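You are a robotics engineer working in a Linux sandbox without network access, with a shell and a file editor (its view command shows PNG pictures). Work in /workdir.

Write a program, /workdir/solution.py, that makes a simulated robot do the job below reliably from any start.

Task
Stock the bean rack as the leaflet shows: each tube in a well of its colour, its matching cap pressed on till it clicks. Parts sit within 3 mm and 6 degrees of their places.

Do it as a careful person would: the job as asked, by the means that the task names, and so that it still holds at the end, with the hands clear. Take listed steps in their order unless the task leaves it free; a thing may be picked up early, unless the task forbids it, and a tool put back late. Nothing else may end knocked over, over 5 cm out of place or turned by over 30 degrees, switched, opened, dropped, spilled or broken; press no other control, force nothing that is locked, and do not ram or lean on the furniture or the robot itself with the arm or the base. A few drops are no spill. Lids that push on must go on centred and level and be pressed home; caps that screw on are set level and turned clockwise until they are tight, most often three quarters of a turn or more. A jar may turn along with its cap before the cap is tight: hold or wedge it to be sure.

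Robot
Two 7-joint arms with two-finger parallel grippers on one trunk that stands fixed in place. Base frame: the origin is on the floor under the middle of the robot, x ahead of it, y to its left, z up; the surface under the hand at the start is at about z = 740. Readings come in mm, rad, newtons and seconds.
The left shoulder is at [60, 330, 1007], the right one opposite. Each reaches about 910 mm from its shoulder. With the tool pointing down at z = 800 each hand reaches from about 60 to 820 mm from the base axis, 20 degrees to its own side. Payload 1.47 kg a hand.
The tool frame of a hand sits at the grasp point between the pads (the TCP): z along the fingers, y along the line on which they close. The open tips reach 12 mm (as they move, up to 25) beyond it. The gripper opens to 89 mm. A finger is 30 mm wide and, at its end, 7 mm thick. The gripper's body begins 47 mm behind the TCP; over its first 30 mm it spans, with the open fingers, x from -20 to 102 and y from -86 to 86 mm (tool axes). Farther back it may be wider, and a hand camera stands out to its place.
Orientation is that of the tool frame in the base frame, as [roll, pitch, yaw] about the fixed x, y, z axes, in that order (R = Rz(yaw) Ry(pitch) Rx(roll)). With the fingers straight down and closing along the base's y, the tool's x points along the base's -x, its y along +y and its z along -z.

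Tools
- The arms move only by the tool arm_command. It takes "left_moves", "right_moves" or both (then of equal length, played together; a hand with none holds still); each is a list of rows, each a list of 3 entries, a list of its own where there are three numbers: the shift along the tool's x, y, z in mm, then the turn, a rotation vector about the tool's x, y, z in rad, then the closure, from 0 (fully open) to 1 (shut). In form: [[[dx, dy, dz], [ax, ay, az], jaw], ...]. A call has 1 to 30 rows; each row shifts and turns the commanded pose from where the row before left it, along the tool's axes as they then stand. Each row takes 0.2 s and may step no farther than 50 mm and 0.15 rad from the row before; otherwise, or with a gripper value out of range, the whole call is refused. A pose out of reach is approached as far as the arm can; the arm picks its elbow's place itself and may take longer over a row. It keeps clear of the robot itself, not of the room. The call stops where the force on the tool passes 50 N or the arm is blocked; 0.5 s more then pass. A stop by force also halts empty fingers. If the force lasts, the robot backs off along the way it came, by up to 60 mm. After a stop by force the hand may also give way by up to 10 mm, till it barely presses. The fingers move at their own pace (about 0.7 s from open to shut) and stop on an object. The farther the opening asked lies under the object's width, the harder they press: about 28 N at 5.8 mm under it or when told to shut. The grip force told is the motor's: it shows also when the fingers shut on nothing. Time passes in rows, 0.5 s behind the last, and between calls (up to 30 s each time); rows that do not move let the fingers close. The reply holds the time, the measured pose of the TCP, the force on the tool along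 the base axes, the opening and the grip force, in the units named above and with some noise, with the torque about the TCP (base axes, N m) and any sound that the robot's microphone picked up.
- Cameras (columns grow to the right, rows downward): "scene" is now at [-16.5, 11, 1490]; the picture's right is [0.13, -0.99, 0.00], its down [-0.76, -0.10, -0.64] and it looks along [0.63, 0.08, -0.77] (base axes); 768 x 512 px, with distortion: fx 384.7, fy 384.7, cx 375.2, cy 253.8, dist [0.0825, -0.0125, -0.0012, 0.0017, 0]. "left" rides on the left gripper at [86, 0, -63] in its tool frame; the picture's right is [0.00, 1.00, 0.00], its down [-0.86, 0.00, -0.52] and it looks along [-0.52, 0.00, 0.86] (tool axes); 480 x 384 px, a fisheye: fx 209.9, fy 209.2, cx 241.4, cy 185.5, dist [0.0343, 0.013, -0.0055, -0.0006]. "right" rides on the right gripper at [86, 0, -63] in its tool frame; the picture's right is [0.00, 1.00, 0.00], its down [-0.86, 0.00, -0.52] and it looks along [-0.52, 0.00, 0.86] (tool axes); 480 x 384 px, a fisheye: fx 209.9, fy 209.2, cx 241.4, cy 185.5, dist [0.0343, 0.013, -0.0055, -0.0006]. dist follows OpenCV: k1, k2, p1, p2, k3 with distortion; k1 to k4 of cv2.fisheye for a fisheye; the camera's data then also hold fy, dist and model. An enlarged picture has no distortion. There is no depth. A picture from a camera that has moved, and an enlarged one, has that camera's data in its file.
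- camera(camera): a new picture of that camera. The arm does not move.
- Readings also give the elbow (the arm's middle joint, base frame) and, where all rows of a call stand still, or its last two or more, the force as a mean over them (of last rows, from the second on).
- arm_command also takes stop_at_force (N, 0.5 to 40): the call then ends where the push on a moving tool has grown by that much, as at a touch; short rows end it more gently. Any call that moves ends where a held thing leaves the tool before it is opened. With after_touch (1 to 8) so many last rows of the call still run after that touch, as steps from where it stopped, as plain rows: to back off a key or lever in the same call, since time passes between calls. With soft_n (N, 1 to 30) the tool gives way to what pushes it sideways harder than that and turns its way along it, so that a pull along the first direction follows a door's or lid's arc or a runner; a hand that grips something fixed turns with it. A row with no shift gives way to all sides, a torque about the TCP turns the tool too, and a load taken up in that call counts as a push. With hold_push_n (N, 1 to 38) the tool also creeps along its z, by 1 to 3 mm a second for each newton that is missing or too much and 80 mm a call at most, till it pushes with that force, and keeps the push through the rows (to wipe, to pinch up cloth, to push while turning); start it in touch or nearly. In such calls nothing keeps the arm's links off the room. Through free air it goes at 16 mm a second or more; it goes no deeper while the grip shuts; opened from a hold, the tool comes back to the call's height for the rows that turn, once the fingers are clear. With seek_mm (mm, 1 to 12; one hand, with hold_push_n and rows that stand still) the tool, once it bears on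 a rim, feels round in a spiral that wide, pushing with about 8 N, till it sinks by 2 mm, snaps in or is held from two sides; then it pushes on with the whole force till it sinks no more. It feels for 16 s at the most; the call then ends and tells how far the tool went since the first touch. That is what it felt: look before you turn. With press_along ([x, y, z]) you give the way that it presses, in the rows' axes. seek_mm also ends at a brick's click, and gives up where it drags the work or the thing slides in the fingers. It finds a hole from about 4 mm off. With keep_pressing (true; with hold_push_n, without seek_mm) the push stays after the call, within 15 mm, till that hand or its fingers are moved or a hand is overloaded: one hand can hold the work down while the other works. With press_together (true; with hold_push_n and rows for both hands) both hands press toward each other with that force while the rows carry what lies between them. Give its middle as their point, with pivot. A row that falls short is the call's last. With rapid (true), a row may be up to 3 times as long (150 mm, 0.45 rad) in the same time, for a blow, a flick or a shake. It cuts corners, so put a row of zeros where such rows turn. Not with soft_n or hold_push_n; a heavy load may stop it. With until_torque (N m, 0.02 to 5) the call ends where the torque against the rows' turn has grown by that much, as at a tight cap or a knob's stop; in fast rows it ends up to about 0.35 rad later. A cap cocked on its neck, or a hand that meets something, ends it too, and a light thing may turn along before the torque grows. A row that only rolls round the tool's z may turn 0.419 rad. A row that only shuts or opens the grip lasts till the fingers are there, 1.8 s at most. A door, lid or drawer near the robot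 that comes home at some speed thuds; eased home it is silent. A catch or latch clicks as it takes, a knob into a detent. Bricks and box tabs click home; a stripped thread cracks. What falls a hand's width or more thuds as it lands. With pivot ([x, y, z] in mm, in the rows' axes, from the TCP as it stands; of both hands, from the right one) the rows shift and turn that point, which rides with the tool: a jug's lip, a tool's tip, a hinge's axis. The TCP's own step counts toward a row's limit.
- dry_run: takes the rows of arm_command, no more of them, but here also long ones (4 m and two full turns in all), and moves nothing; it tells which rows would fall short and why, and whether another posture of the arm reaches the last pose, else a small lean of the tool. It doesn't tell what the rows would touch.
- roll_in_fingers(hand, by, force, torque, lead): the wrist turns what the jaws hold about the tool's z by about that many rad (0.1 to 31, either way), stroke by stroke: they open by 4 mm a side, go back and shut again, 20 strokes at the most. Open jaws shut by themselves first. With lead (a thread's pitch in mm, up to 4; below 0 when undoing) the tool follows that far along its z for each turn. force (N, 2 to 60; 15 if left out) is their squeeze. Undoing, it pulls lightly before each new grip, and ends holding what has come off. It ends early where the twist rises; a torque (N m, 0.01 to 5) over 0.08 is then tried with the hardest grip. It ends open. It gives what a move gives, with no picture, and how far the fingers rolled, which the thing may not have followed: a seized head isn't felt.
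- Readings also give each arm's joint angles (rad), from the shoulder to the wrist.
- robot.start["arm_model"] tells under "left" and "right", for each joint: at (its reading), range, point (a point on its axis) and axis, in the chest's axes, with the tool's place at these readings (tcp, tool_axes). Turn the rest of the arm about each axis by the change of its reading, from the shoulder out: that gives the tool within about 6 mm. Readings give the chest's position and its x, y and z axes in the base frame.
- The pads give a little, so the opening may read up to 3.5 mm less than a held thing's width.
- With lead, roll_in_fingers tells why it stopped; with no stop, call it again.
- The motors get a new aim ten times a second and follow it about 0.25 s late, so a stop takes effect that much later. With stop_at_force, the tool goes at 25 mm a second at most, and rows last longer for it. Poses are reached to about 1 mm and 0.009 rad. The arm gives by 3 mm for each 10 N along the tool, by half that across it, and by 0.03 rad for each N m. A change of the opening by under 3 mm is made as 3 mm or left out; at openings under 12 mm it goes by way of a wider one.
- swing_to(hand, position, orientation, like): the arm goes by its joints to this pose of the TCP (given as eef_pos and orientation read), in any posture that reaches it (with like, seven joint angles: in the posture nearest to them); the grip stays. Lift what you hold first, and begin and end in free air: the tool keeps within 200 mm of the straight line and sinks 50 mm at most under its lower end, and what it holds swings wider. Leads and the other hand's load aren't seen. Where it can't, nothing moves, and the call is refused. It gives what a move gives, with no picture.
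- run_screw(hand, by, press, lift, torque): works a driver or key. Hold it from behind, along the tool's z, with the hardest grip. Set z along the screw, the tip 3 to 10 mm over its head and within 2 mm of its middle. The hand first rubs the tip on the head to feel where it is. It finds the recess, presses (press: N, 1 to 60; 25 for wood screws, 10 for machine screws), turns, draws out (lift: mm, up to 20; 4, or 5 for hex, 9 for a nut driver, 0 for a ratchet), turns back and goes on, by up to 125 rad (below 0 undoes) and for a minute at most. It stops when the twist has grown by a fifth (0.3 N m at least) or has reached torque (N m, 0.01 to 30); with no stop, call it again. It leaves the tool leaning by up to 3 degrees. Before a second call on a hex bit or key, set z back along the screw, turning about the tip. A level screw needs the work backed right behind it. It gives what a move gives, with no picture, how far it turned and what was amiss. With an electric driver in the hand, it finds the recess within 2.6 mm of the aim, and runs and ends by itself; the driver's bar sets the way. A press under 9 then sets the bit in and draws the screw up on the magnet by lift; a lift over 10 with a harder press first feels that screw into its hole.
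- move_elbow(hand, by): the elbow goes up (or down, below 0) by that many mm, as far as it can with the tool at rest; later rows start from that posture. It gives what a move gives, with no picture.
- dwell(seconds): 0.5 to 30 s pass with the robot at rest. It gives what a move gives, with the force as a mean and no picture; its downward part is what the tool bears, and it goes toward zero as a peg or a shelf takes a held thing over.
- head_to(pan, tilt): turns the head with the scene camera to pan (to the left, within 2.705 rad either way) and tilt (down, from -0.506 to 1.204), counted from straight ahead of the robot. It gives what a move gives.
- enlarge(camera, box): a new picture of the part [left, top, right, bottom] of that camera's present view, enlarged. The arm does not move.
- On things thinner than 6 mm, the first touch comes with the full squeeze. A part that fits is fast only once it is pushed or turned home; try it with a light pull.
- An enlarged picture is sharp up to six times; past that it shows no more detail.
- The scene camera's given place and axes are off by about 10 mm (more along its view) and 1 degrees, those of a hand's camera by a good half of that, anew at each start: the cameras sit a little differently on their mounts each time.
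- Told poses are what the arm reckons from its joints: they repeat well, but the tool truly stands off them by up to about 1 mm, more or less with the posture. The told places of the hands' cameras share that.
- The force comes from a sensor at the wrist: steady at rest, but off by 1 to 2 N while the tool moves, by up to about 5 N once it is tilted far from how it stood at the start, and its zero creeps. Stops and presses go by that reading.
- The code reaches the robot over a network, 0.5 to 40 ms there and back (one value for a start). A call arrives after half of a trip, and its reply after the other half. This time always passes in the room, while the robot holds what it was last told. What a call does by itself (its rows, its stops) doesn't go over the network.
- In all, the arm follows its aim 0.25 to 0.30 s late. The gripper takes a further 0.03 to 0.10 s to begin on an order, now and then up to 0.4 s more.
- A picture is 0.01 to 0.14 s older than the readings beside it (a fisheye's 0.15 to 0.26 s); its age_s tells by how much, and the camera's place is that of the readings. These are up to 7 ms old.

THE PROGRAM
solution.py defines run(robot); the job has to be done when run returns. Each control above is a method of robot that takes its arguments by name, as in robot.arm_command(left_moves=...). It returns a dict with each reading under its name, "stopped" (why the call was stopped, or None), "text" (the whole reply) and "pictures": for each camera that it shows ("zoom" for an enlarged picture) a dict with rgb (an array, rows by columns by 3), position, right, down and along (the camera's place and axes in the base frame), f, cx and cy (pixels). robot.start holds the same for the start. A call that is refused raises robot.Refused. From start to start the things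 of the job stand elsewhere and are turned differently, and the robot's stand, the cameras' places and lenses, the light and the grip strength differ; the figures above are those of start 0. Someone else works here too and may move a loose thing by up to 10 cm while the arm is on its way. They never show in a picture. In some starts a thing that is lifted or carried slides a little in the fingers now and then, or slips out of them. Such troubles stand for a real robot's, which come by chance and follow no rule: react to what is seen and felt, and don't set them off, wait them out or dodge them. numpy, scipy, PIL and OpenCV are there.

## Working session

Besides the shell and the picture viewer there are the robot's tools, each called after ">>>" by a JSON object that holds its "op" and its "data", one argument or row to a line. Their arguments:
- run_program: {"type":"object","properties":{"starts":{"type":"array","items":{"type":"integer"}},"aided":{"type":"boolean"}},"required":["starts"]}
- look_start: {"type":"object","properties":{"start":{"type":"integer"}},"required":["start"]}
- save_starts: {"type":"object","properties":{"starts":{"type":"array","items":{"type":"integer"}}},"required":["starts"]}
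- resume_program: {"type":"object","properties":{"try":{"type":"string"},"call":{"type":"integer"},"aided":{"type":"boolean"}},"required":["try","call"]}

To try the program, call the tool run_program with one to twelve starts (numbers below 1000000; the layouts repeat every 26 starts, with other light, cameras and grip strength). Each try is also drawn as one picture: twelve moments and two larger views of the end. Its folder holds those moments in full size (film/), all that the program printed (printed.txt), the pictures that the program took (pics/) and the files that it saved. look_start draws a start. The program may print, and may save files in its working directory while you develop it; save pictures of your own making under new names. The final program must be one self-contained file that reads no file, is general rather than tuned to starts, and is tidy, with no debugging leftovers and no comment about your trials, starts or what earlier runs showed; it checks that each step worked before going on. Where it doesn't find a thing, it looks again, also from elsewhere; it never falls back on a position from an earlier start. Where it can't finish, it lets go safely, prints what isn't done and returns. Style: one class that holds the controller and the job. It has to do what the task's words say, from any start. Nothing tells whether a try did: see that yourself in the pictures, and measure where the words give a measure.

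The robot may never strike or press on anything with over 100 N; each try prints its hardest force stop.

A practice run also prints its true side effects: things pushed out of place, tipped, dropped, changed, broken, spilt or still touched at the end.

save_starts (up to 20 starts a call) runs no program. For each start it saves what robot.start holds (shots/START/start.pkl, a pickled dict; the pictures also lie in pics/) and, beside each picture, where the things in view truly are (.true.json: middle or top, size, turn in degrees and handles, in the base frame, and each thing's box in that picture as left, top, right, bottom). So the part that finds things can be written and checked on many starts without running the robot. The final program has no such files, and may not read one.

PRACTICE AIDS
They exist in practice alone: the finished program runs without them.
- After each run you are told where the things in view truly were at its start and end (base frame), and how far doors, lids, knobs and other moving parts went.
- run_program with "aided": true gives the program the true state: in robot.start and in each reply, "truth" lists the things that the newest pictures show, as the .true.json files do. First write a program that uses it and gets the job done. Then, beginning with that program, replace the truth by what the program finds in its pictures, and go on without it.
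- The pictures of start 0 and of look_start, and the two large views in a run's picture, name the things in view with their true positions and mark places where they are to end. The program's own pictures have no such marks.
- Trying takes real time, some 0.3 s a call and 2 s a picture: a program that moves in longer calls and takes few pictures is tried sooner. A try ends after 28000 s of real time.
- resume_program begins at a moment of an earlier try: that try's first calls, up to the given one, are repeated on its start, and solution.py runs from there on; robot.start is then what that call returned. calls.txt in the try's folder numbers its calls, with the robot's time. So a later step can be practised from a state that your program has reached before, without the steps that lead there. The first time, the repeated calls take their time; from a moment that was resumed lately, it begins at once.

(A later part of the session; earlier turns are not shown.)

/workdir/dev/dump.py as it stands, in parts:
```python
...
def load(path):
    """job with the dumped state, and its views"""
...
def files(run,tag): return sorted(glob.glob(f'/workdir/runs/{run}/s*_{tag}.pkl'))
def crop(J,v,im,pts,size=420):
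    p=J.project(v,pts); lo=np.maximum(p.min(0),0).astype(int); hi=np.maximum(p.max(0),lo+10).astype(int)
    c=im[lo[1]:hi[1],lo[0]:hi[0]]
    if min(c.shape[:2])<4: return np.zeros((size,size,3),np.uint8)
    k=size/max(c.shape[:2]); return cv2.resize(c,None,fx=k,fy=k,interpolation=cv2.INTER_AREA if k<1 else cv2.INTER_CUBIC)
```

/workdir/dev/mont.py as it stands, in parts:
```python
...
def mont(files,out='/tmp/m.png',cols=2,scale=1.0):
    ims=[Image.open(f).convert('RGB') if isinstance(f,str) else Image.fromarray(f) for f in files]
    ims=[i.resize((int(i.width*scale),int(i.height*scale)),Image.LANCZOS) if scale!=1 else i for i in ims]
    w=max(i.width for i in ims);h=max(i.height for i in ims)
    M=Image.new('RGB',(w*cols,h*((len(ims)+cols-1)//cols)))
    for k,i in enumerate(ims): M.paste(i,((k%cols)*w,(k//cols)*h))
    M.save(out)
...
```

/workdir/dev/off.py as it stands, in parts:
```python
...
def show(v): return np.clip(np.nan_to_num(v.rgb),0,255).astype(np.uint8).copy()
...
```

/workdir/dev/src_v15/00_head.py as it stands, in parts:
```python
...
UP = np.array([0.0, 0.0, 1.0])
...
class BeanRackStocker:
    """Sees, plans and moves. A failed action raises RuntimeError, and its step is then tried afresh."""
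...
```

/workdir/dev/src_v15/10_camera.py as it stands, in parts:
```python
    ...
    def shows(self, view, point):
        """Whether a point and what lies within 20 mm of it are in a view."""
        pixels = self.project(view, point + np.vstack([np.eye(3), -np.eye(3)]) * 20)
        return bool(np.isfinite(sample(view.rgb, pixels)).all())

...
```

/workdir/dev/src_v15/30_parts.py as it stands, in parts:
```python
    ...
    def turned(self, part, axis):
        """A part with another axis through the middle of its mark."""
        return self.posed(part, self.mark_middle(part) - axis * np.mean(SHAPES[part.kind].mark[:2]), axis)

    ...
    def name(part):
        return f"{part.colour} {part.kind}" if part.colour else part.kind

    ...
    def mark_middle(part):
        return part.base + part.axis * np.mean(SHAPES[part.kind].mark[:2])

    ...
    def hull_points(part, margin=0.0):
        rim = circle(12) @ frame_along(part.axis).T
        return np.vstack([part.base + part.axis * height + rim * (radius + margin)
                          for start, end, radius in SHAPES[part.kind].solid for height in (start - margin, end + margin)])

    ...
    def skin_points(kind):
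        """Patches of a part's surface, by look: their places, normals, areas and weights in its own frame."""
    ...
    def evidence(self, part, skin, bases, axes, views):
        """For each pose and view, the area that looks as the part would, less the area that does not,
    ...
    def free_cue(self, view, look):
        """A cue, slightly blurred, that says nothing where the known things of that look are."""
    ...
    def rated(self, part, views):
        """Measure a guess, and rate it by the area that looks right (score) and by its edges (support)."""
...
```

>>> {"op": "run_program", "data": {
  "starts": [13,14,15,16,17,18]
}}

```text
start 13: the program ran to its end; ended at 1359 s after 1296 calls; force stops 0; side effects: none; picture: runs/015_start13/film.png
truly, at the start (base frame, mm): tube rack middle [569.0, 12.0, 763.0], turned -161.0 degrees; bean tube middle [506.0, 232.0, 799.0], turned 121.0 degrees; bean tube middle [623.0, 277.0, 799.0], turned -130.0 degrees; bean tube middle [606.0, 485.0, 755.0], turned 3.0 degrees; bean tube middle [706.0, 271.0, 799.0], turned 87.0 degrees; bean tube middle [438.0, 320.0, 755.0], turned -89.0 degrees; bean tube middle [776.0, 330.0, 755.0], turned -89.0 degrees; bean tube middle [720.0, 132.0, 755.0], turned 12.0 degrees; dosing funnel middle [442.0, -271.0, 763.0], turned 86.0 degrees; bean mister middle [561.0, 413.0, 796.0], turned 112.0 degrees; tube cap middle [675.0, -284.0, 758.0], turned 178.0 degrees; tube cap middle [620.0, -219.0, 758.0], turned -30.0 degrees; tube cap middle [605.0, -335.0, 758.0], turned -91.0 degrees; tube cap middle [559.0, -180.0, 758.0], turned -99.0 degrees; tube cap middle [684.0, -346.0, 758.0], turned 37.0 degrees; tube cap middle [690.0, -168.0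, 758.0], turned 33.0 degrees
truly, at the end (base frame, mm): tube rack middle [569.0, 12.0, 763.0], turned -161.0 degrees; bean tube middle [655.0, 13.0, 817.0], turned 107.0 degrees; bean tube middle [604.0, -5.0, 817.0], turned -144.0 degrees; bean tube middle [612.0, 57.0, 799.0], turned 138.0 degrees; bean tube middle [502.0, -40.0, 817.0], turned 43.0 degrees; bean tube middle [553.0, -23.0, 817.0], turned -109.0 degrees; bean tube middle [560.0, 39.0, 799.0], turned 95.0 degrees; bean tube middle [510.0, 21.0, 799.0], turned -127.0 degrees; dosing funnel middle [458.0, 3.0, 773.0], turned -138.0 degrees; bean mister middle [662.0, 74.0, 796.0], turned 145.0 degrees; tube cap middle [502.0, -40.0, 862.0], turned -107.0 degrees; tube cap middle [510.0, 21.0, 844.0], turned 0.0 degrees; tube cap middle [553.0, -23.0, 862.0], turned -46.0 degrees; tube cap middle [655.0, 13.0, 862.0], turned -97.0 degrees; tube cap middle [612.0, 57.0, 844.0], turned 81.0 degrees; tube cap middle [560.0, 39.0, 844.0], turned 63.0 degrees

start 14: the program ran to its end; ended at 2128 s after 1730 calls; force stops 0; side effects: none; picture: runs/015_start14/film.png
truly, at the start (base frame, mm): tube rack middle [640.0, 124.0, 763.0], turned 26.0 degrees; bean tube middle [625.0, 498.0, 799.0], turned 63.0 degrees; bean tube middle [482.0, 398.0, 755.0], turned 92.0 degrees; bean tube middle [599.0, 445.0, 799.0], turned -89.0 degrees; bean tube middle [482.0, 458.0, 755.0], turned -90.0 degrees; bean tube middle [688.0, 450.0, 799.0], turned -126.0 degrees; bean tube middle [678.0, 579.0, 755.0], turned 1.0 degrees; bean tube middle [497.0, 502.0, 755.0], turned 92.0 degrees; dosing funnel middle [492.0, -217.0, 763.0], turned -96.0 degrees; bean mister middle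 [560.0, 339.0, 796.0], turned -124.0 degrees; tube cap middle [764.0, -187.0, 758.0], turned 64.0 degrees; tube cap middle [659.0, -81.0, 758.0], turned 114.0 degrees; tube cap middle [657.0, -242.0, 758.0], turned -91.0 degrees; tube cap middle [567.0, -285.0, 757.0], turned 167.0 degrees; tube cap middle [592.0, -76.0, 758.0], turned 53.0 degrees; tube cap middle [748.0, -87.0, 758.0], turned 8.0 degrees
truly, at the end (base frame, mm): tube rack middle [640.0, 124.0, 763.0], turned 26.0 degrees; bean tube middle [555.0, 113.0, 817.0], turned 7.0 degrees; bean tube middle [604.0, 137.0, 817.0], turned 176.0 degrees; bean tube middle [651.0, 161.0, 817.0], turned -101.0 degrees; bean tube middle [483.0, 467.0, 755.0], turned -91.0 degrees; bean tube middle [604.0, 75.0, 799.0], turned 178.0 degrees; bean tube middle [700.0, 185.0, 817.0], turned -116.0 degrees; bean tube middle [497.0, 502.0, 755.0], turned 92.0 degrees; dosing funnel middle [749.0, 146.0, 773.0], turned -75.0 degrees; bean mister middle [555.0, 51.0, 796.0], turned -78.0 degrees; tube cap middle [764.0, -187.0, 758.0], turned 64.0 degrees; tube cap middle [659.0, -82.0, 758.0], turned 114.0 degrees; tube cap middle [604.0, 75.0, 844.0], turned -59.0 degrees; tube cap middle [555.0, 113.0, 862.0], turned 139.0 degrees; tube cap middle [651.0, 161.0, 862.0], turned 159.0 degrees; tube cap middle [700.0, 185.0, 862.0], turned 40.0 degrees

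start 15: the program ran to its end; ended at 1524 s after 1377 calls; force stops 0; side effects: none; picture: runs/015_start15/film.png
truly, at the start (base frame, mm): tube rack middle [618.0, 132.0, 763.0], turned -115.0 degrees; bean tube middle [841.0, 388.0, 755.0], turned -93.0 degrees; bean tube middle [724.0, 447.0, 799.0], turned 160.0 degrees; bean tube middle [590.0, 482.0, 799.0], turned -90.0 degrees; bean tube middle [730.0, 338.0, 799.0], turned -90.0 degrees; bean tube middle [627.0, 316.0, 799.0], turned 174.0 degrees; bean tube middle [645.0, 517.0, 799.0], turned 72.0 degrees; bean tube middle [488.0, 375.0, 755.0], turned 92.0 degrees; dosing funnel middle [629.0, -171.0, 773.0], turned -2.0 degrees; bean mister middle [752.0, 579.0, 755.0], turned -3.0 degrees; tube cap middle [783.0, -170.0, 754.0], turned 6.0 degrees; tube cap middle [695.0, -158.0, 758.0], turned 179.0 degrees; tube cap middle [665.0, -282.0, 754.0], turned 20.0 degrees; tube cap middle [662.0, -74.0, 758.0], turned 44.0 degrees; tube cap middle [730.0, -232.0, 758.0], turned -90.0 degrees; tube cap middle [555.0, -55.0, 755.0], turned 116.0 degrees
truly, at the end (base frame, mm): tube rack middle [618.0, 132.0, 763.0], turned -115.0 degrees; bean tube middle [594.0, 144.0, 799.0], turned -123.0 degrees; bean tube middle [655.0, 144.0, 817.0], turned 174.0 degrees; bean tube middle [633.0, 96.0, 817.0], turned -79.0 degrees; bean tube middle [609.0, 47.0, 817.0], turned -123.0 degrees; bean tube middle [617.0, 192.0, 799.0], turned 156.0 degrees; bean tube middle [679.0, 193.0, 817.0], turned 40.0 degrees; bean tube middle [571.0, 95.0, 799.0], turned -146.0 degrees; dosing funnel middle [547.0, 47.0, 773.0], turned 9.0 degrees; bean mister middle [640.0, 241.0, 796.0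], turned 152.0 degrees; tube cap middle [594.0, 144.0, 844.0], turned -160.0 degrees; tube cap middle [571.0, 95.0, 844.0], turned -151.0 degrees; tube cap middle [633.0, 96.0, 862.0], turned 126.0 degrees; tube cap middle [609.0, 47.0, 862.0], turned 71.0 degrees; tube cap middle [617.0, 192.0, 844.0], turned -33.0 degrees; tube cap middle [679.0, 193.0, 862.0], turned 149.0 degrees

start 16: the program ran to its end; ended at 1710 s after 1553 calls; force stops 0; side effects: none; picture: runs/015_start16/film.png
truly, at the start (base frame, mm): tube rack middle [572.0, -22.0, 763.0], turned 19.0 degrees; bean tube middle [646.0, 360.0, 799.0], turned 166.0 degrees; bean tube middle [619.0, 489.0, 755.0], turned 0.0 degrees; bean tube middle [666.0, 133.0, 755.0], turned 7.0 degrees; bean tube middle [716.0, 251.0, 799.0], turned 120.0 degrees; bean tube middle [551.0, 319.0, 799.0], turned -9.0 degrees; bean tube middle [789.0, 336.0, 755.0], turned -95.0 degrees; bean tube middle [714.0, 324.0, 799.0], turned -37.0 degrees; dosing funnel middle [538.0, -210.0, 773.0], turned -90.0 degrees; bean mister middle [453.0, 290.0, 755.0], turned 83.0 degrees; tube cap middle [680.0, -260.0, 758.0], turned -90.0 degrees; tube cap middle [610.0, -188.0, 758.0], turned -90.0 degrees; tube cap middle [610.0, -332.0, 758.0], turned -90.0 degrees; tube cap middle [540.0, -332.0, 758.0], turned -90.0 degrees; tube cap middle [680.0, -332.0, 758.0], turned -90.0 degrees; tube cap middle [696.0, -198.0, 758.0], turned 25.0 degrees
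truly, at the end (base frame, mm): tube rack middle [572.0, -22.0, 763.0], turned 19.0 degrees; bean tube middle [487.0, -21.0, 817.0], turned 121.0 degrees; bean tube middle [632.0, -31.0, 799.0], turned -65.0 degrees; bean tube middle [530.0, -65.0, 799.0], turned 71.0 degrees; bean tube middle [581.0, -48.0, 799.0], turned -13.0 degrees; bean tube middle [588.0, 14.0, 817.0], turned -25.0 degrees; bean tube middle [639.0, 31.0, 817.0], turned 81.0 degrees; bean tube middle [537.0, -4.0, 817.0], turned -22.0 degrees; dosing funnel middle [683.0, -13.0, 773.0], turned -131.0 degrees; bean mister middle [478.0, -82.0, 796.0], turned -145.0 degrees; tube cap middle [639.0, 31.0, 862.0], turned -45.0 degrees; tube cap middle [632.0, -31.0, 844.0], turned -75.0 degrees; tube cap middle [588.0, 14.0, 862.0], turned -47.0 degrees; tube cap middle [487.0, -21.0, 862.0], turned -47.0 degrees; tube cap middle [530.0, -65.0, 844.0], turned -61.0 degrees; tube cap middle [581.0, -48.0, 844.0], turned 41.0 degrees

start 17: the program ran to its end; ended at 1745 s after 1570 calls; force stops 0; side effects: none; picture: runs/015_start17/film.png
truly, at the start (base frame, mm): tube rack middle [660.0, 25.0, 763.0], turned -90.0 degrees; bean tube middle [518.0, 131.0, 755.0], turned -169.0 degrees; bean tube middle [699.0, 485.0, 755.0], turned 1.0 degrees; bean tube middle [482.0, 394.0, 755.0], turned 92.0 degrees; bean tube middle [561.0, 324.0, 799.0], turned 148.0 degrees; bean tube middle [740.0, 204.0, 799.0], turned 159.0 degrees; bean tube middle [614.0, 317.0, 799.0], turned -158.0 degrees; bean tube middle [837.0, 405.0, 755.0], turned -89.0 degrees; dosing funnel middle [508.0, -303.0, 760.0], turned -92.0 degrees; bean mister middle [588.0, 260.0, 796.0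], turned -90.0 degrees; tube cap middle [767.0, -238.0, 758.0], turned -69.0 degrees; tube cap middle [628.0, -163.0, 758.0], turned 141.0 degrees; tube cap middle [737.0, -378.0, 756.0], turned 174.0 degrees; tube cap middle [571.0, -371.0, 758.0], turned 84.0 degrees; tube cap middle [690.0, -287.0, 758.0], turned -77.0 degrees; tube cap middle [780.0, -178.0, 755.0], turned 85.0 degrees
truly, at the end (base frame, mm): tube rack middle [660.0, 25.0, 763.0], turned -90.0 degrees; bean tube middle [688.0, -56.0, 817.0], turned 32.0 degrees; bean tube middle [688.0, 52.0, 817.0], turned 137.0 degrees; bean tube middle [688.0, -1.0, 817.0], turned 153.0 degrees; bean tube middle [632.0, 25.0, 799.0], turned 117.0 degrees; bean tube middle [632.0, 79.0, 799.0], turned 84.0 degrees; bean tube middle [688.0, 106.0, 817.0], turned -175.0 degrees; bean tube middle [632.0, -28.0, 799.0], turned 64.0 degrees; dosing funnel middle [633.0, -82.0, 773.0], turned -137.0 degrees; bean mister middle [632.0, 133.0, 796.0], turned -136.0 degrees; tube cap middle [688.0, -56.0, 862.0], turned -56.0 degrees; tube cap middle [632.0, -28.0, 844.0], turned -175.0 degrees; tube cap middle [632.0, 79.0, 844.0], turned 110.0 degrees; tube cap middle [688.0, 106.0, 862.0], turned 127.0 degrees; tube cap middle [688.0, -1.0, 862.0], turned -18.0 degrees; tube cap middle [632.0, 25.0, 844.0], turned -175.0 degrees

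start 18: the program ran to its end; ended at 1252 s after 1205 calls; force stops 0; side effects: none; picture: runs/015_start18/film.png
truly, at the start (base frame, mm): tube rack middle [604.0, 16.0, 763.0], turned -170.0 degrees; bean tube middle [763.0, 369.0, 799.0], turned -49.0 degrees; bean tube middle [772.0, 139.0, 755.0], turned 17.0 degrees; bean tube middle [678.0, 491.0, 755.0], turned 179.0 degrees; bean tube middle [598.0, 321.0, 799.0], turned -171.0 degrees; bean tube middle [660.0, 238.0, 799.0], turned -90.0 degrees; bean tube middle [591.0, 137.0, 755.0], turned 0.0 degrees; bean tube middle [761.0, 275.0, 799.0], turned -114.0 degrees; dosing funnel middle [502.0, -255.0, 763.0], turned 77.0 degrees; bean mister middle [486.0, 272.0, 755.0], turned -89.0 degrees; tube cap middle [745.0, -244.0, 758.0], turned 163.0 degrees; tube cap middle [672.0, -268.0, 758.0], turned -68.0 degrees; tube cap middle [655.0, -366.0, 758.0], turned 101.0 degrees; tube cap middle [591.0, -341.0, 758.0], turned -90.0 degrees; tube cap middle [657.0, -185.0, 758.0], turned 171.0 degrees; tube cap middle [726.0, -168.0, 758.0], turned 95.0 degrees
truly, at the end (base frame, mm): tube rack middle [604.0, 16.0, 763.0], turned -170.0 degrees; bean tube middle [529.0, -25.0, 817.0], turned -80.0 degrees; bean tube middle [547.0, 34.0, 799.0], turned -131.0 degrees; bean tube middle [653.0, 52.0, 799.0], turned -103.0 degrees; bean tube middle [689.0, 1.0, 817.0], turned 159.0 degrees; bean tube middle [582.0, -16.0, 817.0], turned -104.0 degrees; bean tube middle [599.0, 43.0, 799.0], turned -28.0 degrees; bean tube middle [636.0, -7.0, 817.0], turned -143.0 degrees; dosing funnel middle [493.0, 25.0, 773.0], turned -159.0 degrees; bean mister middle [706.0, 61.0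, 796.0], turned -95.0 degrees; tube cap middle [599.0, 43.0, 844.0], turned -153.0 degrees; tube cap middle [547.0, 34.0, 844.0], turned -37.0 degrees; tube cap middle [582.0, -16.0, 862.0], turned 145.0 degrees; tube cap middle [689.0, 1.0, 862.0], turned -35.0 degrees; tube cap middle [653.0, 52.0, 844.0], turned -145.0 degrees; tube cap middle [529.0, -25.0, 862.0], turned 123.0 degrees
```

```bash
cd /workdir/runs; rm -rf 015_*/pics; for s in 13 14 15 16 17 18; do echo "== $s"; grep -E 'FAIL|SLID|END|Setback|Not done|stocked\.|rack move|Traceback|   !' 015_start$s/out.txt | grep -v "heard.*\(click\|snap\)" | cut -c1-230; done
```

```text
== 13
  99   67.1 rack move [0. 0. 0.] 0.0 at [569.03  12.99 740.  ] -160.4
 647  661.1 FAIL tube 5 the green tube is no longer where it was
Setback: the green tube is no longer where it was
The rack is stocked.
1296 1359.0 END cpu 188 rss 399
== 14
  99   69.4 rack move [0. 0. 0.] 0.0 at [640.81 123.76 740.  ] 25.8
 173  176.6    ! arm_command stopped in row 4 (left hand): the held thing left the tool; the commanded pose is now the measured one []
 173  176.6 FAIL tube 3 the red tube slipped out of the fingers
Setback: the red tube slipped out of the fingers
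 437  508.8     SLID from blue tube [603.2 138.7 892.8] t0.1 to blue tube [603.7 138.  885.1] t0.1
 646  715.0     SLID from red cap [701.9 185.2 890.9] t0.3 to red cap [702.2 184.3 892. ] t4.2
 855  912.8 FAIL tube 6 no room to take a red tube
Setback: no room to take a red tube
 890  946.5 FAIL tube 6 no room to take a red tube
Setback: no room to take a red tube
 925 1000.0 FAIL tube 6 no room to take a red tube
Setback: no room to take a red tube
 960 1050.9 FAIL tube 6 no room to take a red tube
Setback: no room to take a red tube
 995 1101.2 FAIL tube 6 no room to take a red tube
Setback: no room to take a red tube
1030 1155.6 FAIL tube 6 no room to take a red tube
Setback: no room to take a red tube
1030 1155.6 FAIL tube 7 no room to take a blue tube
Setback: no room to take a blue tube
1065 1209.5 FAIL tube 7 no room to take a blue tube
Setback: no room to take a blue tube
1100 1262.8 FAIL tube 7 no room to take a blue tube
Setback: no room to take a blue tube
1135 1317.7 FAIL tube 7 no room to take a blue tube
Setback: no room to take a blue tube
1170 1370.8 FAIL tube 7 no room to take a blue tube
Setback: no room to take a blue tube
1205 1423.2 FAIL tube 7 no room to take a blue tube
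Setback: no room to take a blue tube
1234 1479.3     SLID from green cap [604.9  72.8 898.5] t0.1 to green cap [604.   72.4 890.4] t1.0
1375 1618.0 FAIL tube 6 no room to take a red tube
Setback: no room to take a red tube
1409 1646.3 FAIL tube 6 no room to take a red tube
Setback: no room to take a red tube
1444 1697.5 FAIL tube 6 no room to take a red tube
Setback: no room to take a red tube
1479 1746.2 FAIL tube 6 no room to take a red tube
Setback: no room to take a red tube
1514 1792.3 FAIL tube 6 no room to take a red tube
Setback: no room to take a red tube
1549 1843.8 FAIL tube 6 no room to take a red tube
Setback: no room to take a red tube
1549 1843.8 FAIL tube 7 no room to take a blue tube
Setback: no room to take a blue tube
1584 1895.8 FAIL tube 7 no room to take a blue tube
Setback: no room to take a blue tube
1619 1945.0 FAIL tube 7 no room to take a blue tube
Setback: no room to take a blue tube
1654 1994.0 FAIL tube 7 no room to take a blue tube
Setback: no room to take a blue tube
1689 2042.1 FAIL tube 7 no room to take a blue tube
Setback: no room to take a blue tube
1724 2094.1 FAIL tube 7 no room to take a blue tube
Setback: no room to take a blue tube
Not done: tube at well 6, tube at well 7, cap at well 6, cap at well 7
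1730 2127.9 END cpu 868 rss 423
== 15
  99   71.6 rack move [0. 0. 0.] 0.0 at [617.92 131.83 740.  ] -115.1
 728  765.6 FAIL tube 6 the red tube is no longer where it was
Setback: the red tube is no longer where it was
The rack is stocked.
1377 1524.2 END cpu 216 rss 381
== 16
  99   65.0 rack move [0. 0. 0.] 0.0 at [572.14 -21.13 740.  ] 18.4
 745  788.6 FAIL tube 6 the red tube is no longer where it was
Setback: the red tube is no longer where it was
 800  856.1 FAIL tube 6 the red tube is no longer where it was
Setback: the red tube is no longer where it was
 858  930.8 FAIL tube 6 the red tube is no longer where it was
Setback: the red tube is no longer where it was
 913 1001.5 FAIL tube 6 the red tube is no longer where it was
Setback: the red tube is no longer where it was
 972 1073.9 FAIL tube 6 the red tube is no longer where it was
Setback: the red tube is no longer where it was
The rack is stocked.
1552 1709.8 END cpu 308 rss 412
== 17
  99   69.1 rack move [0. 0. 0.] 0.0 at [660.11  25.58 740.  ] -90.1
The rack is stocked.
1570 1744.4 END cpu 185 rss 379
== 18
  99   67.3 rack move [0. 0. 0.] 0.0 at [603.71  15.75 740.  ] -170.4
The rack is stocked.
1205 1251.9 END cpu 166 rss 390
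```

View /workdir/runs/015_start14/film.png

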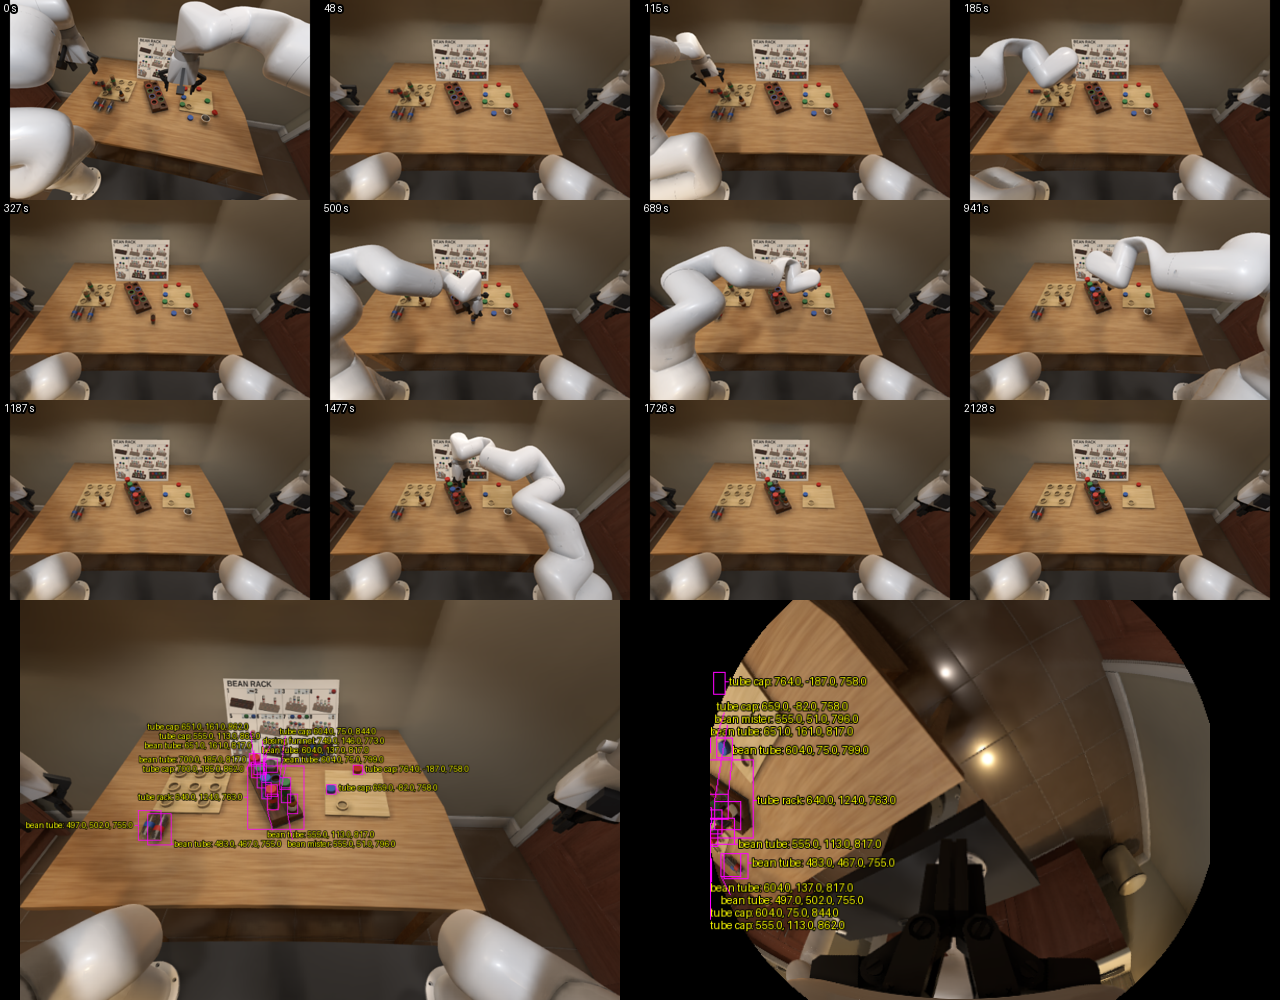

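```bash
cd /workdir/runs && grep -n "" 015_start14/out.txt | sed -n '1,60p' | cut -c1-200; grep -E "inspect|take " 015_start14/out.txt | cut -c1-180 | head -40
```

```text
1:  64   44.6 calibrated [640.83 123.74 740.  ] 25.9 {'scene': array([  9.71,  -0.15,  -2.04,  -1.04,   9.18, -10.86]), 'left': array([ 5.04, -3.28, -3.94,  1.63,  1.35, 15.63]), 'right': array([ 5.02
2:  72   49.0     rack scene [-0.03  0.02] h -0.08 [0.95]
3:  99   69.4 survey 16 + 0 boards 2 6 cpu 49 rss 383
4:       green cap [ 656.7 -242.4  750. ] t0.0 sh[0.41 0.98 1.  ]
5:       green cap [592.4 -75.3 750. ] t0.0 sh[0.7  0.82 0.91]
6:       red cap [ 764.6 -187.4  750. ] t0.0 sh[0.48 0.99 0.99]
7:       blue cap [ 500.7 -132.2  740. ] t0.0 sh[0.91 0.66 0.89]
8:       red cap [748.4 -86.9 750. ] t0.0 sh[0.55 0.97 0.99]
9:       red cap [ 566.5 -280.   749.8] t32.8 sh[0.64 0.9  0.75]
10:       blue cap [659.5 -81.2 750. ] t0.0 sh[0.61 0.71 0.98]
11:       funnel [ 491.6 -216.2  740. ] t0.0 sh[0.46 0.53 0.75]
12:       red tube [532.5 457.1 755.3] t90.0 sh[0.28 0.91 0.72]
13:       blue tube [531.5 400.2 755.3] t90.0 sh[0.32 0.9  0.75]
14:       blue tube [548.1 501.  755.3] t90.0 sh[0.29 0.75 0.81]
15:       red tube [679.5 531.2 755.3] t90.0 sh[0.03 0.56 0.96]
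16:       green tube [688.8 451.2 750. ] t0.0 sh[0.24 0.85 0.81]
17:       mister [560.2 341.4 750. ] t0.0 sh[0.32 0.75 0.91]
18:       green tube [600.  447.2 750. ] t0.0 sh[0.24 0.88 0.79]
19:       red tube [626.3 499.7 750. ] t0.0 sh[0.16 0.79 0.73]
20:  99   69.4 rack move [0. 0. 0.] 0.0 at [640.81 123.76 740.  ] 25.8
21:  99   69.4 ===== tube 0 try 0 cpu 50 rss 383
22: 112  108.4 inspect left red tube [626.  498.7 750. ] t0.0 sh[0.83 0.83] moved [-0.3 -1.   0. ] 16
23: 112  108.4 take left cost 0.0 lean 0 tilt 0 grade 4 lift 56 base [ 0.   0.  92.6] -> [556. 114. 768.] [0. 0. 1.]
24: 116  117.4     sight red tube [625.8 498.6 750. ] t0.0 sh[0.84] dtool [-0.21  0.1  -0.  ] dang 0.0
25: 120  121.3     sight red tube [625.6 498.1 750. ] t0.0 sh[0.86] dtool [-0.34  0.29 -0.03] dang 0.0
26: 123  126.8    held [ 0.51  0.   92.27] w 29.5
27: 126  130.2     measure_held red tube [557.2 113.9 875.3] t0.6 sh[0.81] dtool [ 0.44  0.55 -0.34] dang 0.2
28: 128  131.3     rack left [ 0.05 -0.7 ] h 0.60 [0.96]
29: 135  137.4     measure_held red tube [555.5 112.4 804.4] t0.7 sh[0.8] dtool [ 0.09 -0.08 -0.02] dang 0.1
30: 135  137.4     rack left [ 0.11 -0.17] h 0.00 [0.7]
31: 141  145.2     tap tube from [ 0.03 -0.64] at [ 0.43 -0.24 11.59] tool [ 0.49 -0.  ] False [-0.1, 0.1, -0.4] [0.0, 0.0, 0.0]
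32: 142  147.6     tap tube from [ 0.43 -0.24] at [ 0.13 -0.23  0.19] tool [0.22 0.14] False [-0.7, 0.3, 1.7] [0.03, 0.08, -0.01]
33: 149  150.9     rack left [-0.31  0.14] h -0.13 [0.7]
34: 149  150.9     seen_at red tube [555.6 112.7 768.3] t0.1 sh[0.94] dtool [ 0.02  0.   -0.26] dang 0.1
35: 149  150.9 ===== tube 3 try 0 cpu 58 rss 383
36: 161  160.0 inspect left red tube [532.5 457.2 755.3] t90.0 sh[0.97 0.96] moved [ 0.   0.2 -0. ] 15
37: 161  160.0 take left cost 3.4 lean -90 tilt 25 grade 2 lift 50 base [84.   0.  22.6] -> [479.   0. 755.] [-1.  0.  0.]
38: 165  167.6     sight red tube [532.  457.3 755.3] t90.0 sh[0.95] dtool [-0.59 -0.07  0.05] dang 0.3
39: 170  172.3     sight red tube [533.5 457.  755.2] t90.0 sh[0.92] dtool [ 1.52  0.36 -0.06] dang 0.2
40: 173  176.6    ! arm_command stopped in row 4 (left hand): the held thing left the tool; the commanded pose is now the measured one []
41: 173  176.6 FAIL tube 3 the red tube slipped out of the fingers
42:Setback: the red tube slipped out of the fingers
43: 182  181.0     rack scene [0.16 0.71] h -0.05 [0.96]
44: 209  201.6 survey 15 + 1 boards 2 6 cpu 97 rss 398
45: 209  201.6 ===== tube 3 try 1 cpu 97 rss 398
46: 222  241.0 inspect left red tube [679.  530.9 755.3] t90.0 sh[0.96 0.93] moved [0.9 0.  0. ] 15
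47: 222  241.0 take left cost 0.3 lean -90 tilt 5 grade 4 lift 39 base [84.   0.  18.8] -> [479.   0. 755.] [-1.  0.  0.]
48: 226  250.4     sight red tube [677.9 530.3 755.3] t90.0 sh[0.97] dtool [ 0.64  1.06 -0.07] dang 0.1
49: 233  257.1     sight red tube [677.4 529.9 755.3] t90.0 sh[0.94] dtool [ 0.43  0.49 -0.05] dang 0.1
50: 236  262.6    held [84.75  0.   18.87] w 29.9
51: 239  267.7     measure_held red tube [479.7  -0.2 890. ] t89.7 sh[0.94] dtool [ 0.46  0.59 -0.13] dang 0.2
52: 241  276.5     set_down [394.9  -1.4 773.7] [-0.3, 0.3, 0.5] True
53: 256  291.8 inspect right red tube [479.    1.2 755.3] t90.0 sh[0.97 0.96] moved [0.  1.2 0. ] 15
54: 256  291.8 take right cost 5.7 lean -55 tilt 35 grade 4 lift 39 base [57.3  0.  62.7] -> [430.   0. 740.] [0. 0. 1.]
55: 260  298.8     sight red tube [478.8   0.9 755.3] t90.0 sh[0.97] dtool [-0.2   0.27 -0.08] dang 0.1
56: 264  301.7     sight red tube [479.2   0.5 755.3] t90.0 sh[0.97] dtool [0.29 0.41 0.27] dang 0.0
57: 267  307.3    held [56.64  0.   62.7 ] w 29.5
58: 270  311.1     measure_held red tube [430.5  -0.5 874.3] t0.1 sh[0.95] dtool [ 0.61 -0.27  0.29] dang 0.0
59: 272  319.9     set_down [445.8  -9.  821.6] [0.3, -0.1, -0.3] True
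60: 287  333.5 inspect left red tube [430.3   1.3 740. ] t0.0 sh[0.86 0.83] moved [0.3 1.3 0. ] 15
 112  108.4 inspect left red tube [626.  498.7 750. ] t0.0 sh[0.83 0.83] moved [-0.3 -1.   0. ] 16
 112  108.4 take left cost 0.0 lean 0 tilt 0 grade 4 lift 56 base [ 0.   0.  92.6] -> [556. 114. 768.] [0. 0. 1.]
 161  160.0 inspect left red tube [532.5 457.2 755.3] t90.0 sh[0.97 0.96] moved [ 0.   0.2 -0. ] 15
 161  160.0 take left cost 3.4 lean -90 tilt 25 grade 2 lift 50 base [84.   0.  22.6] -> [479.   0. 755.] [-1.  0.  0.]
 222  241.0 inspect left red tube [679.  530.9 755.3] t90.0 sh[0.96 0.93] moved [0.9 0.  0. ] 15
 222  241.0 take left cost 0.3 lean -90 tilt 5 grade 4 lift 39 base [84.   0.  18.8] -> [479.   0. 755.] [-1.  0.  0.]
 256  291.8 inspect right red tube [479.    1.2 755.3] t90.0 sh[0.97 0.96] moved [0.  1.2 0. ] 15
 256  291.8 take right cost 5.7 lean -55 tilt 35 grade 4 lift 39 base [57.3  0.  62.7] -> [430.   0. 740.] [0. 0. 1.]
 287  333.5 inspect left red tube [430.3   1.3 740. ] t0.0 sh[0.86 0.83] moved [0.3 1.3 0. ] 15
 287  333.5 take left cost 0.1 lean 0 tilt 0 grade 4 lift 39 base [ 0.   0.  92.6] -> [702. 184. 768.] [0. 0. 1.]
 356  403.9 inspect left blue tube [532.  399.4 755.3] t90.0 sh[0.87 0.81] moved [ 0.2 -0.6 -0. ] 14
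 356  403.9 take left cost 0.0 lean -90 tilt 0 grade 4 lift 55 base [28.   0.  11.8] -> [479.   0. 755.] [-1.  0.  0.]
 387  445.9 inspect left blue tube [479.3  -1.9 755.3] t90.0 sh[0.81 0.88] moved [ 0.3 -1.9  0. ] 14
 387  445.9 take right cost 5.0 lean -45 tilt 45 grade 4 lift 39 base [49.5  0.  72.1] -> [430.   0. 740.] [0. 0. 1.]
 421  491.5 inspect left blue tube [429.9   0.2 740. ] t0.0 sh[0.79 0.68] moved [-0.1  0.2  0. ] 14
 421  491.5 take left cost 0.0 lean 0 tilt 0 grade 4 lift 39 base [ 0.   0.  92.6] -> [603. 138. 768.] [0. 0. 1.]
 474  538.8 inspect left green tube [600.1 445.7 750. ] t0.0 sh[0.86 0.88] moved [ 0.2 -1.2  0. ] 13
 474  538.8 take left cost 0.0 lean 0 tilt 0 grade 4 lift 39 base [ 0.   0.  92.6] -> [653. 160. 768.] [0. 0. 1.]
 524  592.6 inspect right red cap [ 568.  -279.8  750. ] t33.9 sh[0.95 0.77] moved [ 1.5 -0.1  0.1] 12
 524  592.6 take right cost 2.3 lean -20 tilt 14 grade 4 lift 39 base [12.9  0.  28.3] -> [430.   0. 740.] [0. 0. 1.]
 555  634.2 inspect left red cap [429.4  -0.1 740. ] t0.0 sh[0.96 0.93] moved [-0.6 -0.1  0. ] 12
 555  634.2 take left cost 1.4 lean 0 tilt 0 grade 4 lift 39 base [ 0.   0.  26.9] -> [555. 114. 854.] [0. 0. 1.]
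 618  689.9 inspect left red cap [749.1 -86.1 750. ] t0.0 sh[0.87 0.86] moved [0.7 0.5 0. ] 11
 618  689.9 take left cost 4.1 lean 32 tilt 32 grade 4 lift 39 base [-14.5   0.   27.6] -> [702. 183. 854.] [0. 0. 1.]
 697  758.3 inspect left blue cap [ 502.4 -133.1  740. ] t0.0 sh[0.73 0.77] moved [ 1.8 -1.3  0. ] 10
 697  758.3 take left cost 2.2 lean 0 tilt 0 grade 4 lift 39 base [ 0.   0.  26.9] -> [604. 138. 854.] [0. 0. 1.]
 757  814.8 inspect left green cap [593.4 -75.4 750. ] t0.0 sh[0.93 0.91] moved [ 1.  -0.4  0. ] 9
 757  814.8 take left cost 1.6 lean 0 tilt 0 grade 4 lift 40 base [ 0.   0.  26.9] -> [652. 161. 854.] [0. 0. 1.]
 817  871.1 inspect left green tube [689.  450.7 750. ] t0.0 sh[0.83 0.86] moved [0.4 0.8 0. ] 8
 817  871.1 take left cost 0.0 lean 0 tilt 0 grade 4 lift 39 base [ 0.   0.  92.6] -> [604.  75. 750.] [0. 0. 1.]
 855  912.8 FAIL tube 6 no room to take a red tube
Setback: no room to take a red tube
 890  946.5 FAIL tube 6 no room to take a red tube
Setback: no room to take a red tube
 925 1000.0 FAIL tube 6 no room to take a red tube
Setback: no room to take a red tube
 960 1050.9 FAIL tube 6 no room to take a red tube
Setback: no room to take a red tube
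 995 1101.2 FAIL tube 6 no room to take a red tube
Setback: no room to take a red tube
```

```bash
cd /workdir/runs && awk '$1>=715 && $1<=1060' 015_start16/out.txt | cut -c1-200 | head -70; ls 015_start16 | awk '$0>"s0730" && $0<"s0810"'
```

```text
 715  760.4     tap tube from [ 0.3  -0.05] at [ 0.5   0.05 12.2 ] tool [ 0.21 -0.46] False [-0.5, -1.0, -0.4] [0.12, -0.1, 0.01]
 716  762.8     tap tube from [0.5  0.05] at [ 0.76 -0.16  0.5 ] tool [ 0.52 -0.58] False [-0.6, -1.0, 1.5] [0.14, -0.1, 0.01]
 723  766.6     rack left [-0.04 -0.09] h -0.41 [0.8]
 723  766.6     seen_at green tube [530.  -64.4 750.2] t0.1 sh[0.89] dtool [-0.39 -0.17 -0.19] dang 0.1
 723  766.6 ===== tube 6 try 0 cpu 106 rss 391
 735  775.2 inspect left red tube [716.2 251.7 864.7] t180.0 sh[0.82 0.8 ] moved [0.4 0.2 0. ] 7
 735  775.2 take left cost 6.5 lean -124 tilt 56 grade 4 lift 39 base [34.8  0.  -0.9] -> [449.  70. 755.] [-1.  0.  0.]
 739  782.9     sight red tube [715.3 251.3 864.7] t180.0 sh[0.44] dtool [-0.34 -0.81 -0.5 ] dang 0.0
 745  788.6     sight red tube [716.  251.5 864.7] t180.0 sh[0.09] dtool [-0.12 -0.19 -0.18] dang 0.0
 745  788.6 FAIL tube 6 the red tube is no longer where it was
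 754  794.3     rack scene [-0.17  0.05] h -0.01 [0.98]
 781  812.5 survey 7 + 9 boards 2 8 cpu 136 rss 412
 781  812.5 ===== tube 6 try 1 cpu 137 rss 412
 794  845.5 inspect left red tube [716.1 251.9 864.8] t180.0 sh[0.83 0.82] moved [-0.5  0.7  0.1] 7
 794  845.5 take left cost 6.7 lean -124 tilt 56 grade 4 lift 39 base [34.8  0.  -0.9] -> [449.  70. 755.] [-1.  0.  0.]
 800  856.1     sight red tube [716.3 251.9 864.8] t180.0 sh[0.15] dtool [-0.01 -0.19 -0.01] dang 0.0
 800  856.1 FAIL tube 6 the red tube is no longer where it was
 809  861.2     rack scene [-0.05 -0.01] h 0.00 [0.97]
 836  880.8 survey 7 + 9 boards 2 8 cpu 167 rss 412
 836  880.8 ===== tube 6 try 2 cpu 167 rss 412
 848  913.9 inspect right red tube [716.  251.8 864.4] t180.0 sh[0.85 0.85] moved [-0.4  0.6 -0. ] 7
 848  913.9 take left cost 7.1 lean -124 tilt 56 grade 4 lift 39 base [34.8  0.  -0.9] -> [449.  70. 755.] [-1.  0.  0.]
 853  925.6     sight red tube [715.4 251.4 864.4] t180.0 sh[0.44] dtool [-0.29 -0.49 -0.43] dang 0.0
 858  930.8     sight red tube [716.1 251.5 864.4] t180.0 sh[0.08] dtool [-0.13  0.14 -0.19] dang 0.0
 858  930.8 FAIL tube 6 the red tube is no longer where it was
 867  936.5     rack scene [ 0.03 -0.01] h 0.00 [0.98]
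 894  957.0 survey 7 + 9 boards 2 8 cpu 198 rss 412
 894  957.0 ===== tube 6 try 3 cpu 198 rss 412
 907  990.9 inspect left red tube [716.1 251.8 864.6] t180.0 sh[0.83 0.8 ] moved [-0.3  0.5  0.3] 7
 907  990.9 take left cost 7.0 lean -124 tilt 56 grade 4 lift 39 base [34.8  0.  -0.9] -> [449.  70. 755.] [-1.  0.  0.]
 913 1001.5     sight red tube [716.4 251.8 864.6] t180.0 sh[0.12] dtool [ 0.01 -0.33  0.02] dang 0.0
 913 1001.5 FAIL tube 6 the red tube is no longer where it was
 922 1006.6     rack scene [-0.    0.02] h -0.00 [0.97]
 949 1026.1 survey 7 + 9 boards 2 8 cpu 227 rss 412
 949 1026.1 ===== tube 6 try 4 cpu 227 rss 412
 961 1057.0 inspect right red tube [716.1 251.7 864.4] t180.0 sh[0.77 0.85] moved [-0.5  0.2  0.1] 7
 961 1057.0 take left cost 7.1 lean -124 tilt 56 grade 4 lift 39 base [34.8  0.  -0.9] -> [449.  70. 755.] [-1.  0.  0.]
 966 1068.2     sight red tube [715.7 251.7 864.4] t180.0 sh[0.3] dtool [-0.06 -0.37 -0.09] dang 0.0
 972 1073.9     sight red tube [715.4 251.3 864.4] t180.0 sh[0.12] dtool [-0.32 -0.55 -0.47] dang 0.0
 972 1073.9 FAIL tube 6 the red tube is no longer where it was
 981 1079.6     rack scene [0.   0.01] h 0.00 [0.97]
1008 1098.1 survey 7 + 9 boards 2 10 cpu 252 rss 412
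1008 1098.1 ===== tube 6 try 5 cpu 252 rss 412
1021 1125.6 inspect left red tube [716.  251.8 750. ] t0.0 sh[0.83 0.85] moved [-0.4  0.3  0. ] 7
1021 1125.6 take left cost 1.8 lean 0 tilt 0 grade 4 lift 39 base [ 0.   0.  92.6] -> [581. -48. 750.] [0. 0. 1.]
1025 1133.4     sight red tube [715.4 251.8 750. ] t0.0 sh[0.7] dtool [-0.41 -0.46 -0.01] dang 0.0
1032 1139.9     sight red tube [715.3 251.6 750. ] t0.0 sh[0.8] dtool [-0.16  0.17  0.  ] dang 0.0
1035 1145.7    held [ 0.78  0.   92.5 ] w 29.6
1040 1153.5     measure_held red tube [580.8 -48.9 875.7] t0.4 sh[0.86] dtool [ 0.71  0.09 -0.01] dang 0.2
1042 1154.6     rack left [-0.03 -0.38] h 0.09 [0.98]
1049 1161.5     measure_held red tube [581.2 -48.4 785. ] t0.5 sh[0.95] dtool [ 0.25 -0.25 -0.41] dang 0.1
1049 1161.5     rack left [0.27 0.26] h -0.04 [0.9]
1055 1169.5     tap tube from [ 0.46 -0.43] at [-0.04 -0.44 12.96] tool [0.44 0.04] False [-0.6, -0.1, -0.3] [0.03, -0.12, 0.02]
1056 1172.1     tap tube from [-0.04 -0.44] at [ 0.26 -0.04  0.46] tool [ 0.04 -0.26] False [-1.7, 0.6, 3.4] [0.12, -0.06, 0.03]
s0735_inspect.pkl
s0739_sight.pkl
s0745_fail.pkl
s0745_sight.pkl
s0756_overview.pkl
s0781_preinspect.pkl
s0781_survey.pkl
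s0794_inspect.pkl
s0800_fail.pkl
s0800_sight.pkl
```

```bash
cd /workdir/dev && sed -n 3,20p ../runs/015_start16/out.txt | grep tube; cat > t26.py <<'EOF'
from dump import *
ims=[]
for f in sorted(files('015_start16','inspect')+files('015_start16','survey'))[:16]:
    J,V=load(f)
    ps=[p for p in J.loose if J.name(p)=='red tube' and np.linalg.norm(J.mark_middle(p)[:2]-[716,251])<15]
    if not ps: print(f[-20:],'none'); continue
    p=ps[0]; V=[v for v in V if J.shows(v,J.mark_middle(p))]
    if len(V)<2: print(f[-20:],p.axis); continue
    a=J.rated(J.turned(p,UP),V); b=J.rated(J.turned(p,-UP),V)
    print(f[-20:],p.axis,round(p.score),p.shares,'up',round(a.score),a.shares,'down',round(b.score),b.shares)
    if 'survey' in f and len(ims)<2 or '0735' in f:
        for v in V[:2]:
            pts=J.hull_points(a,25); ims.append(crop(J,v,show(v),pts,300))
            c=np.nan_to_num(J.free_cue(v,'dark'))*127+128; ims.append(crop(J,v,np.dstack([c]*3).astype(np.uint8),pts,300))
mont(ims,cols=4)
EOF
python3 t26.py
```

```text
       blue tube [619.5 441.3 755.3] t90.0 sh[0.84 0.79 0.96]
       red tube [741.4 340.3 755.3] t90.0 sh[0.62 0.84 0.9 ]
       green tube [661.1 182.  755.3] t90.0 sh[0.85 0.96 0.81]
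       blue tube [714.5 324.7 750. ] t0.0 sh[0.78 0.85 0.79]
       green tube [551.1 320.2 750. ] t0.0 sh[0.82 0.85 0.79]
       red tube [646.4 361.  750. ] t0.0 sh[0.81 0.85 0.76]
       red tube [716.5 251.6 864.3] t180.0 sh[0.84 0.85 0.87]
t16/s0099_survey.pkl [-0. -0. -1.] 1137 [0.84 0.85 0.87] up 940 [0.85 0.87] down 759 [0.85 0.87]
16/s0112_inspect.pkl [-0. -0. -1.]
16/s0157_inspect.pkl [-0. -0. -1.]
16/s0191_inspect.pkl [-0. -0. -1.]
16/s0229_inspect.pkl [-0. -0. -1.]
16/s0278_inspect.pkl [ 0.  0. -1.] 419 [0.88 0.7 ] up 405 [0.88 0.7 ] down 425 [0.88 0.7 ]
16/s0329_inspect.pkl [ 0.  0. -1.]
16/s0374_inspect.pkl [ 0.  0. -1.]
16/s0435_inspect.pkl [ 0.  0. -1.]
16/s0498_inspect.pkl [ 0.  0. -1.]
16/s0556_inspect.pkl [ 0.  0. -1.]
16/s0615_inspect.pkl [ 0.  0. -1.]
16/s0651_inspect.pkl [ 0.  0. -1.]
16/s0684_inspect.pkl [ 0.  0. -1.]
16/s0735_inspect.pkl [ 0.  0. -1.] 492 [0.82 0.8 ] up 504 [0.82 0.8 ] down 497 [0.82 0.8 ]
t16/s0781_survey.pkl [-0.  0. -1.] 1026 [0.72 0.85 0.85] up 944 [0.85 0.85] down 645 [0.85 0.85]
```

View /tmp/m.png

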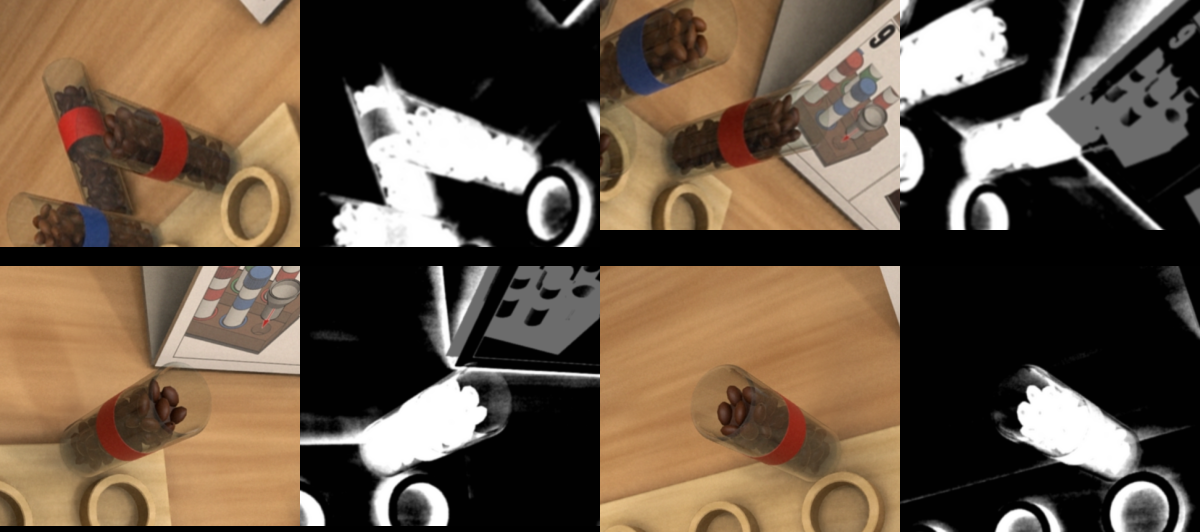

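```bash
cd /workdir/dev && cat > t27.py <<'EOF'
from dump import *
res=[]
skin=BeanRackStocker.skin_points('tube')
for f in files('015_start*','inspect'):
    n=int(f.split('/s')[-1][:4])
    l=[l for l in open(os.path.dirname(f)+'/out.txt') if l.startswith('%4d '%n) and ' inspect ' in l][0]
    if 'tube' not in l or ' t0.0' in l: continue
    J,V=load(f)
    for p in J.loose:
        if p.kind=='tube' and abs(p.axis[2])<0.5 and all(J.shows(v,J.mark_middle(p)) for v in V):
            q=J.turned(p,-p.axis)
            s=J.evidence(p,skin,np.array([p.base,q.base]),np.array([p.axis,q.axis]),V)[0]
            res.append((round(float(s[0].sum()-s[1].sum())),(s[0]-s[1]).round(),f[14:-12],J.name(p),p.base.round()))
res.sort(key=lambda r:r[0]); print(len(res),np.percentile([r[0] for r in res],[10,50,90]))
for r in res[:8]: print(r)
EOF
python3 t27.py
```

```text
41 [279. 405. 595.]
(-663, array([-288., -375.]), '015_start17/s0924', 'red tube', array([478.,  -3., 755.]))
(-451, array([-275., -177.]), '015_start17/s0746', 'green tube', array([477.,  -1., 755.]))
(233, array([279., -46.]), '015_start13/s0285', 'green tube', array([398., -39., 755.]))
(239, array([ 61., 178.]), '015_start13/s0639', 'green tube', array([608., 437., 755.]))
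(279, array([327., -48.]), '015_start18/s0681', 'red tube', array([430.,  -6., 755.]))
(293, array([ 70., 223.]), '015_start13/s0696', 'green tube', array([609., 515., 755.]))
(307, array([ 54., 253.]), '015_start16/s0651', 'green tube', array([447.,  69., 755.]))
(321, array([168., 153.]), '015_start16/s0615', 'green tube', array([661., 182., 755.]))
```

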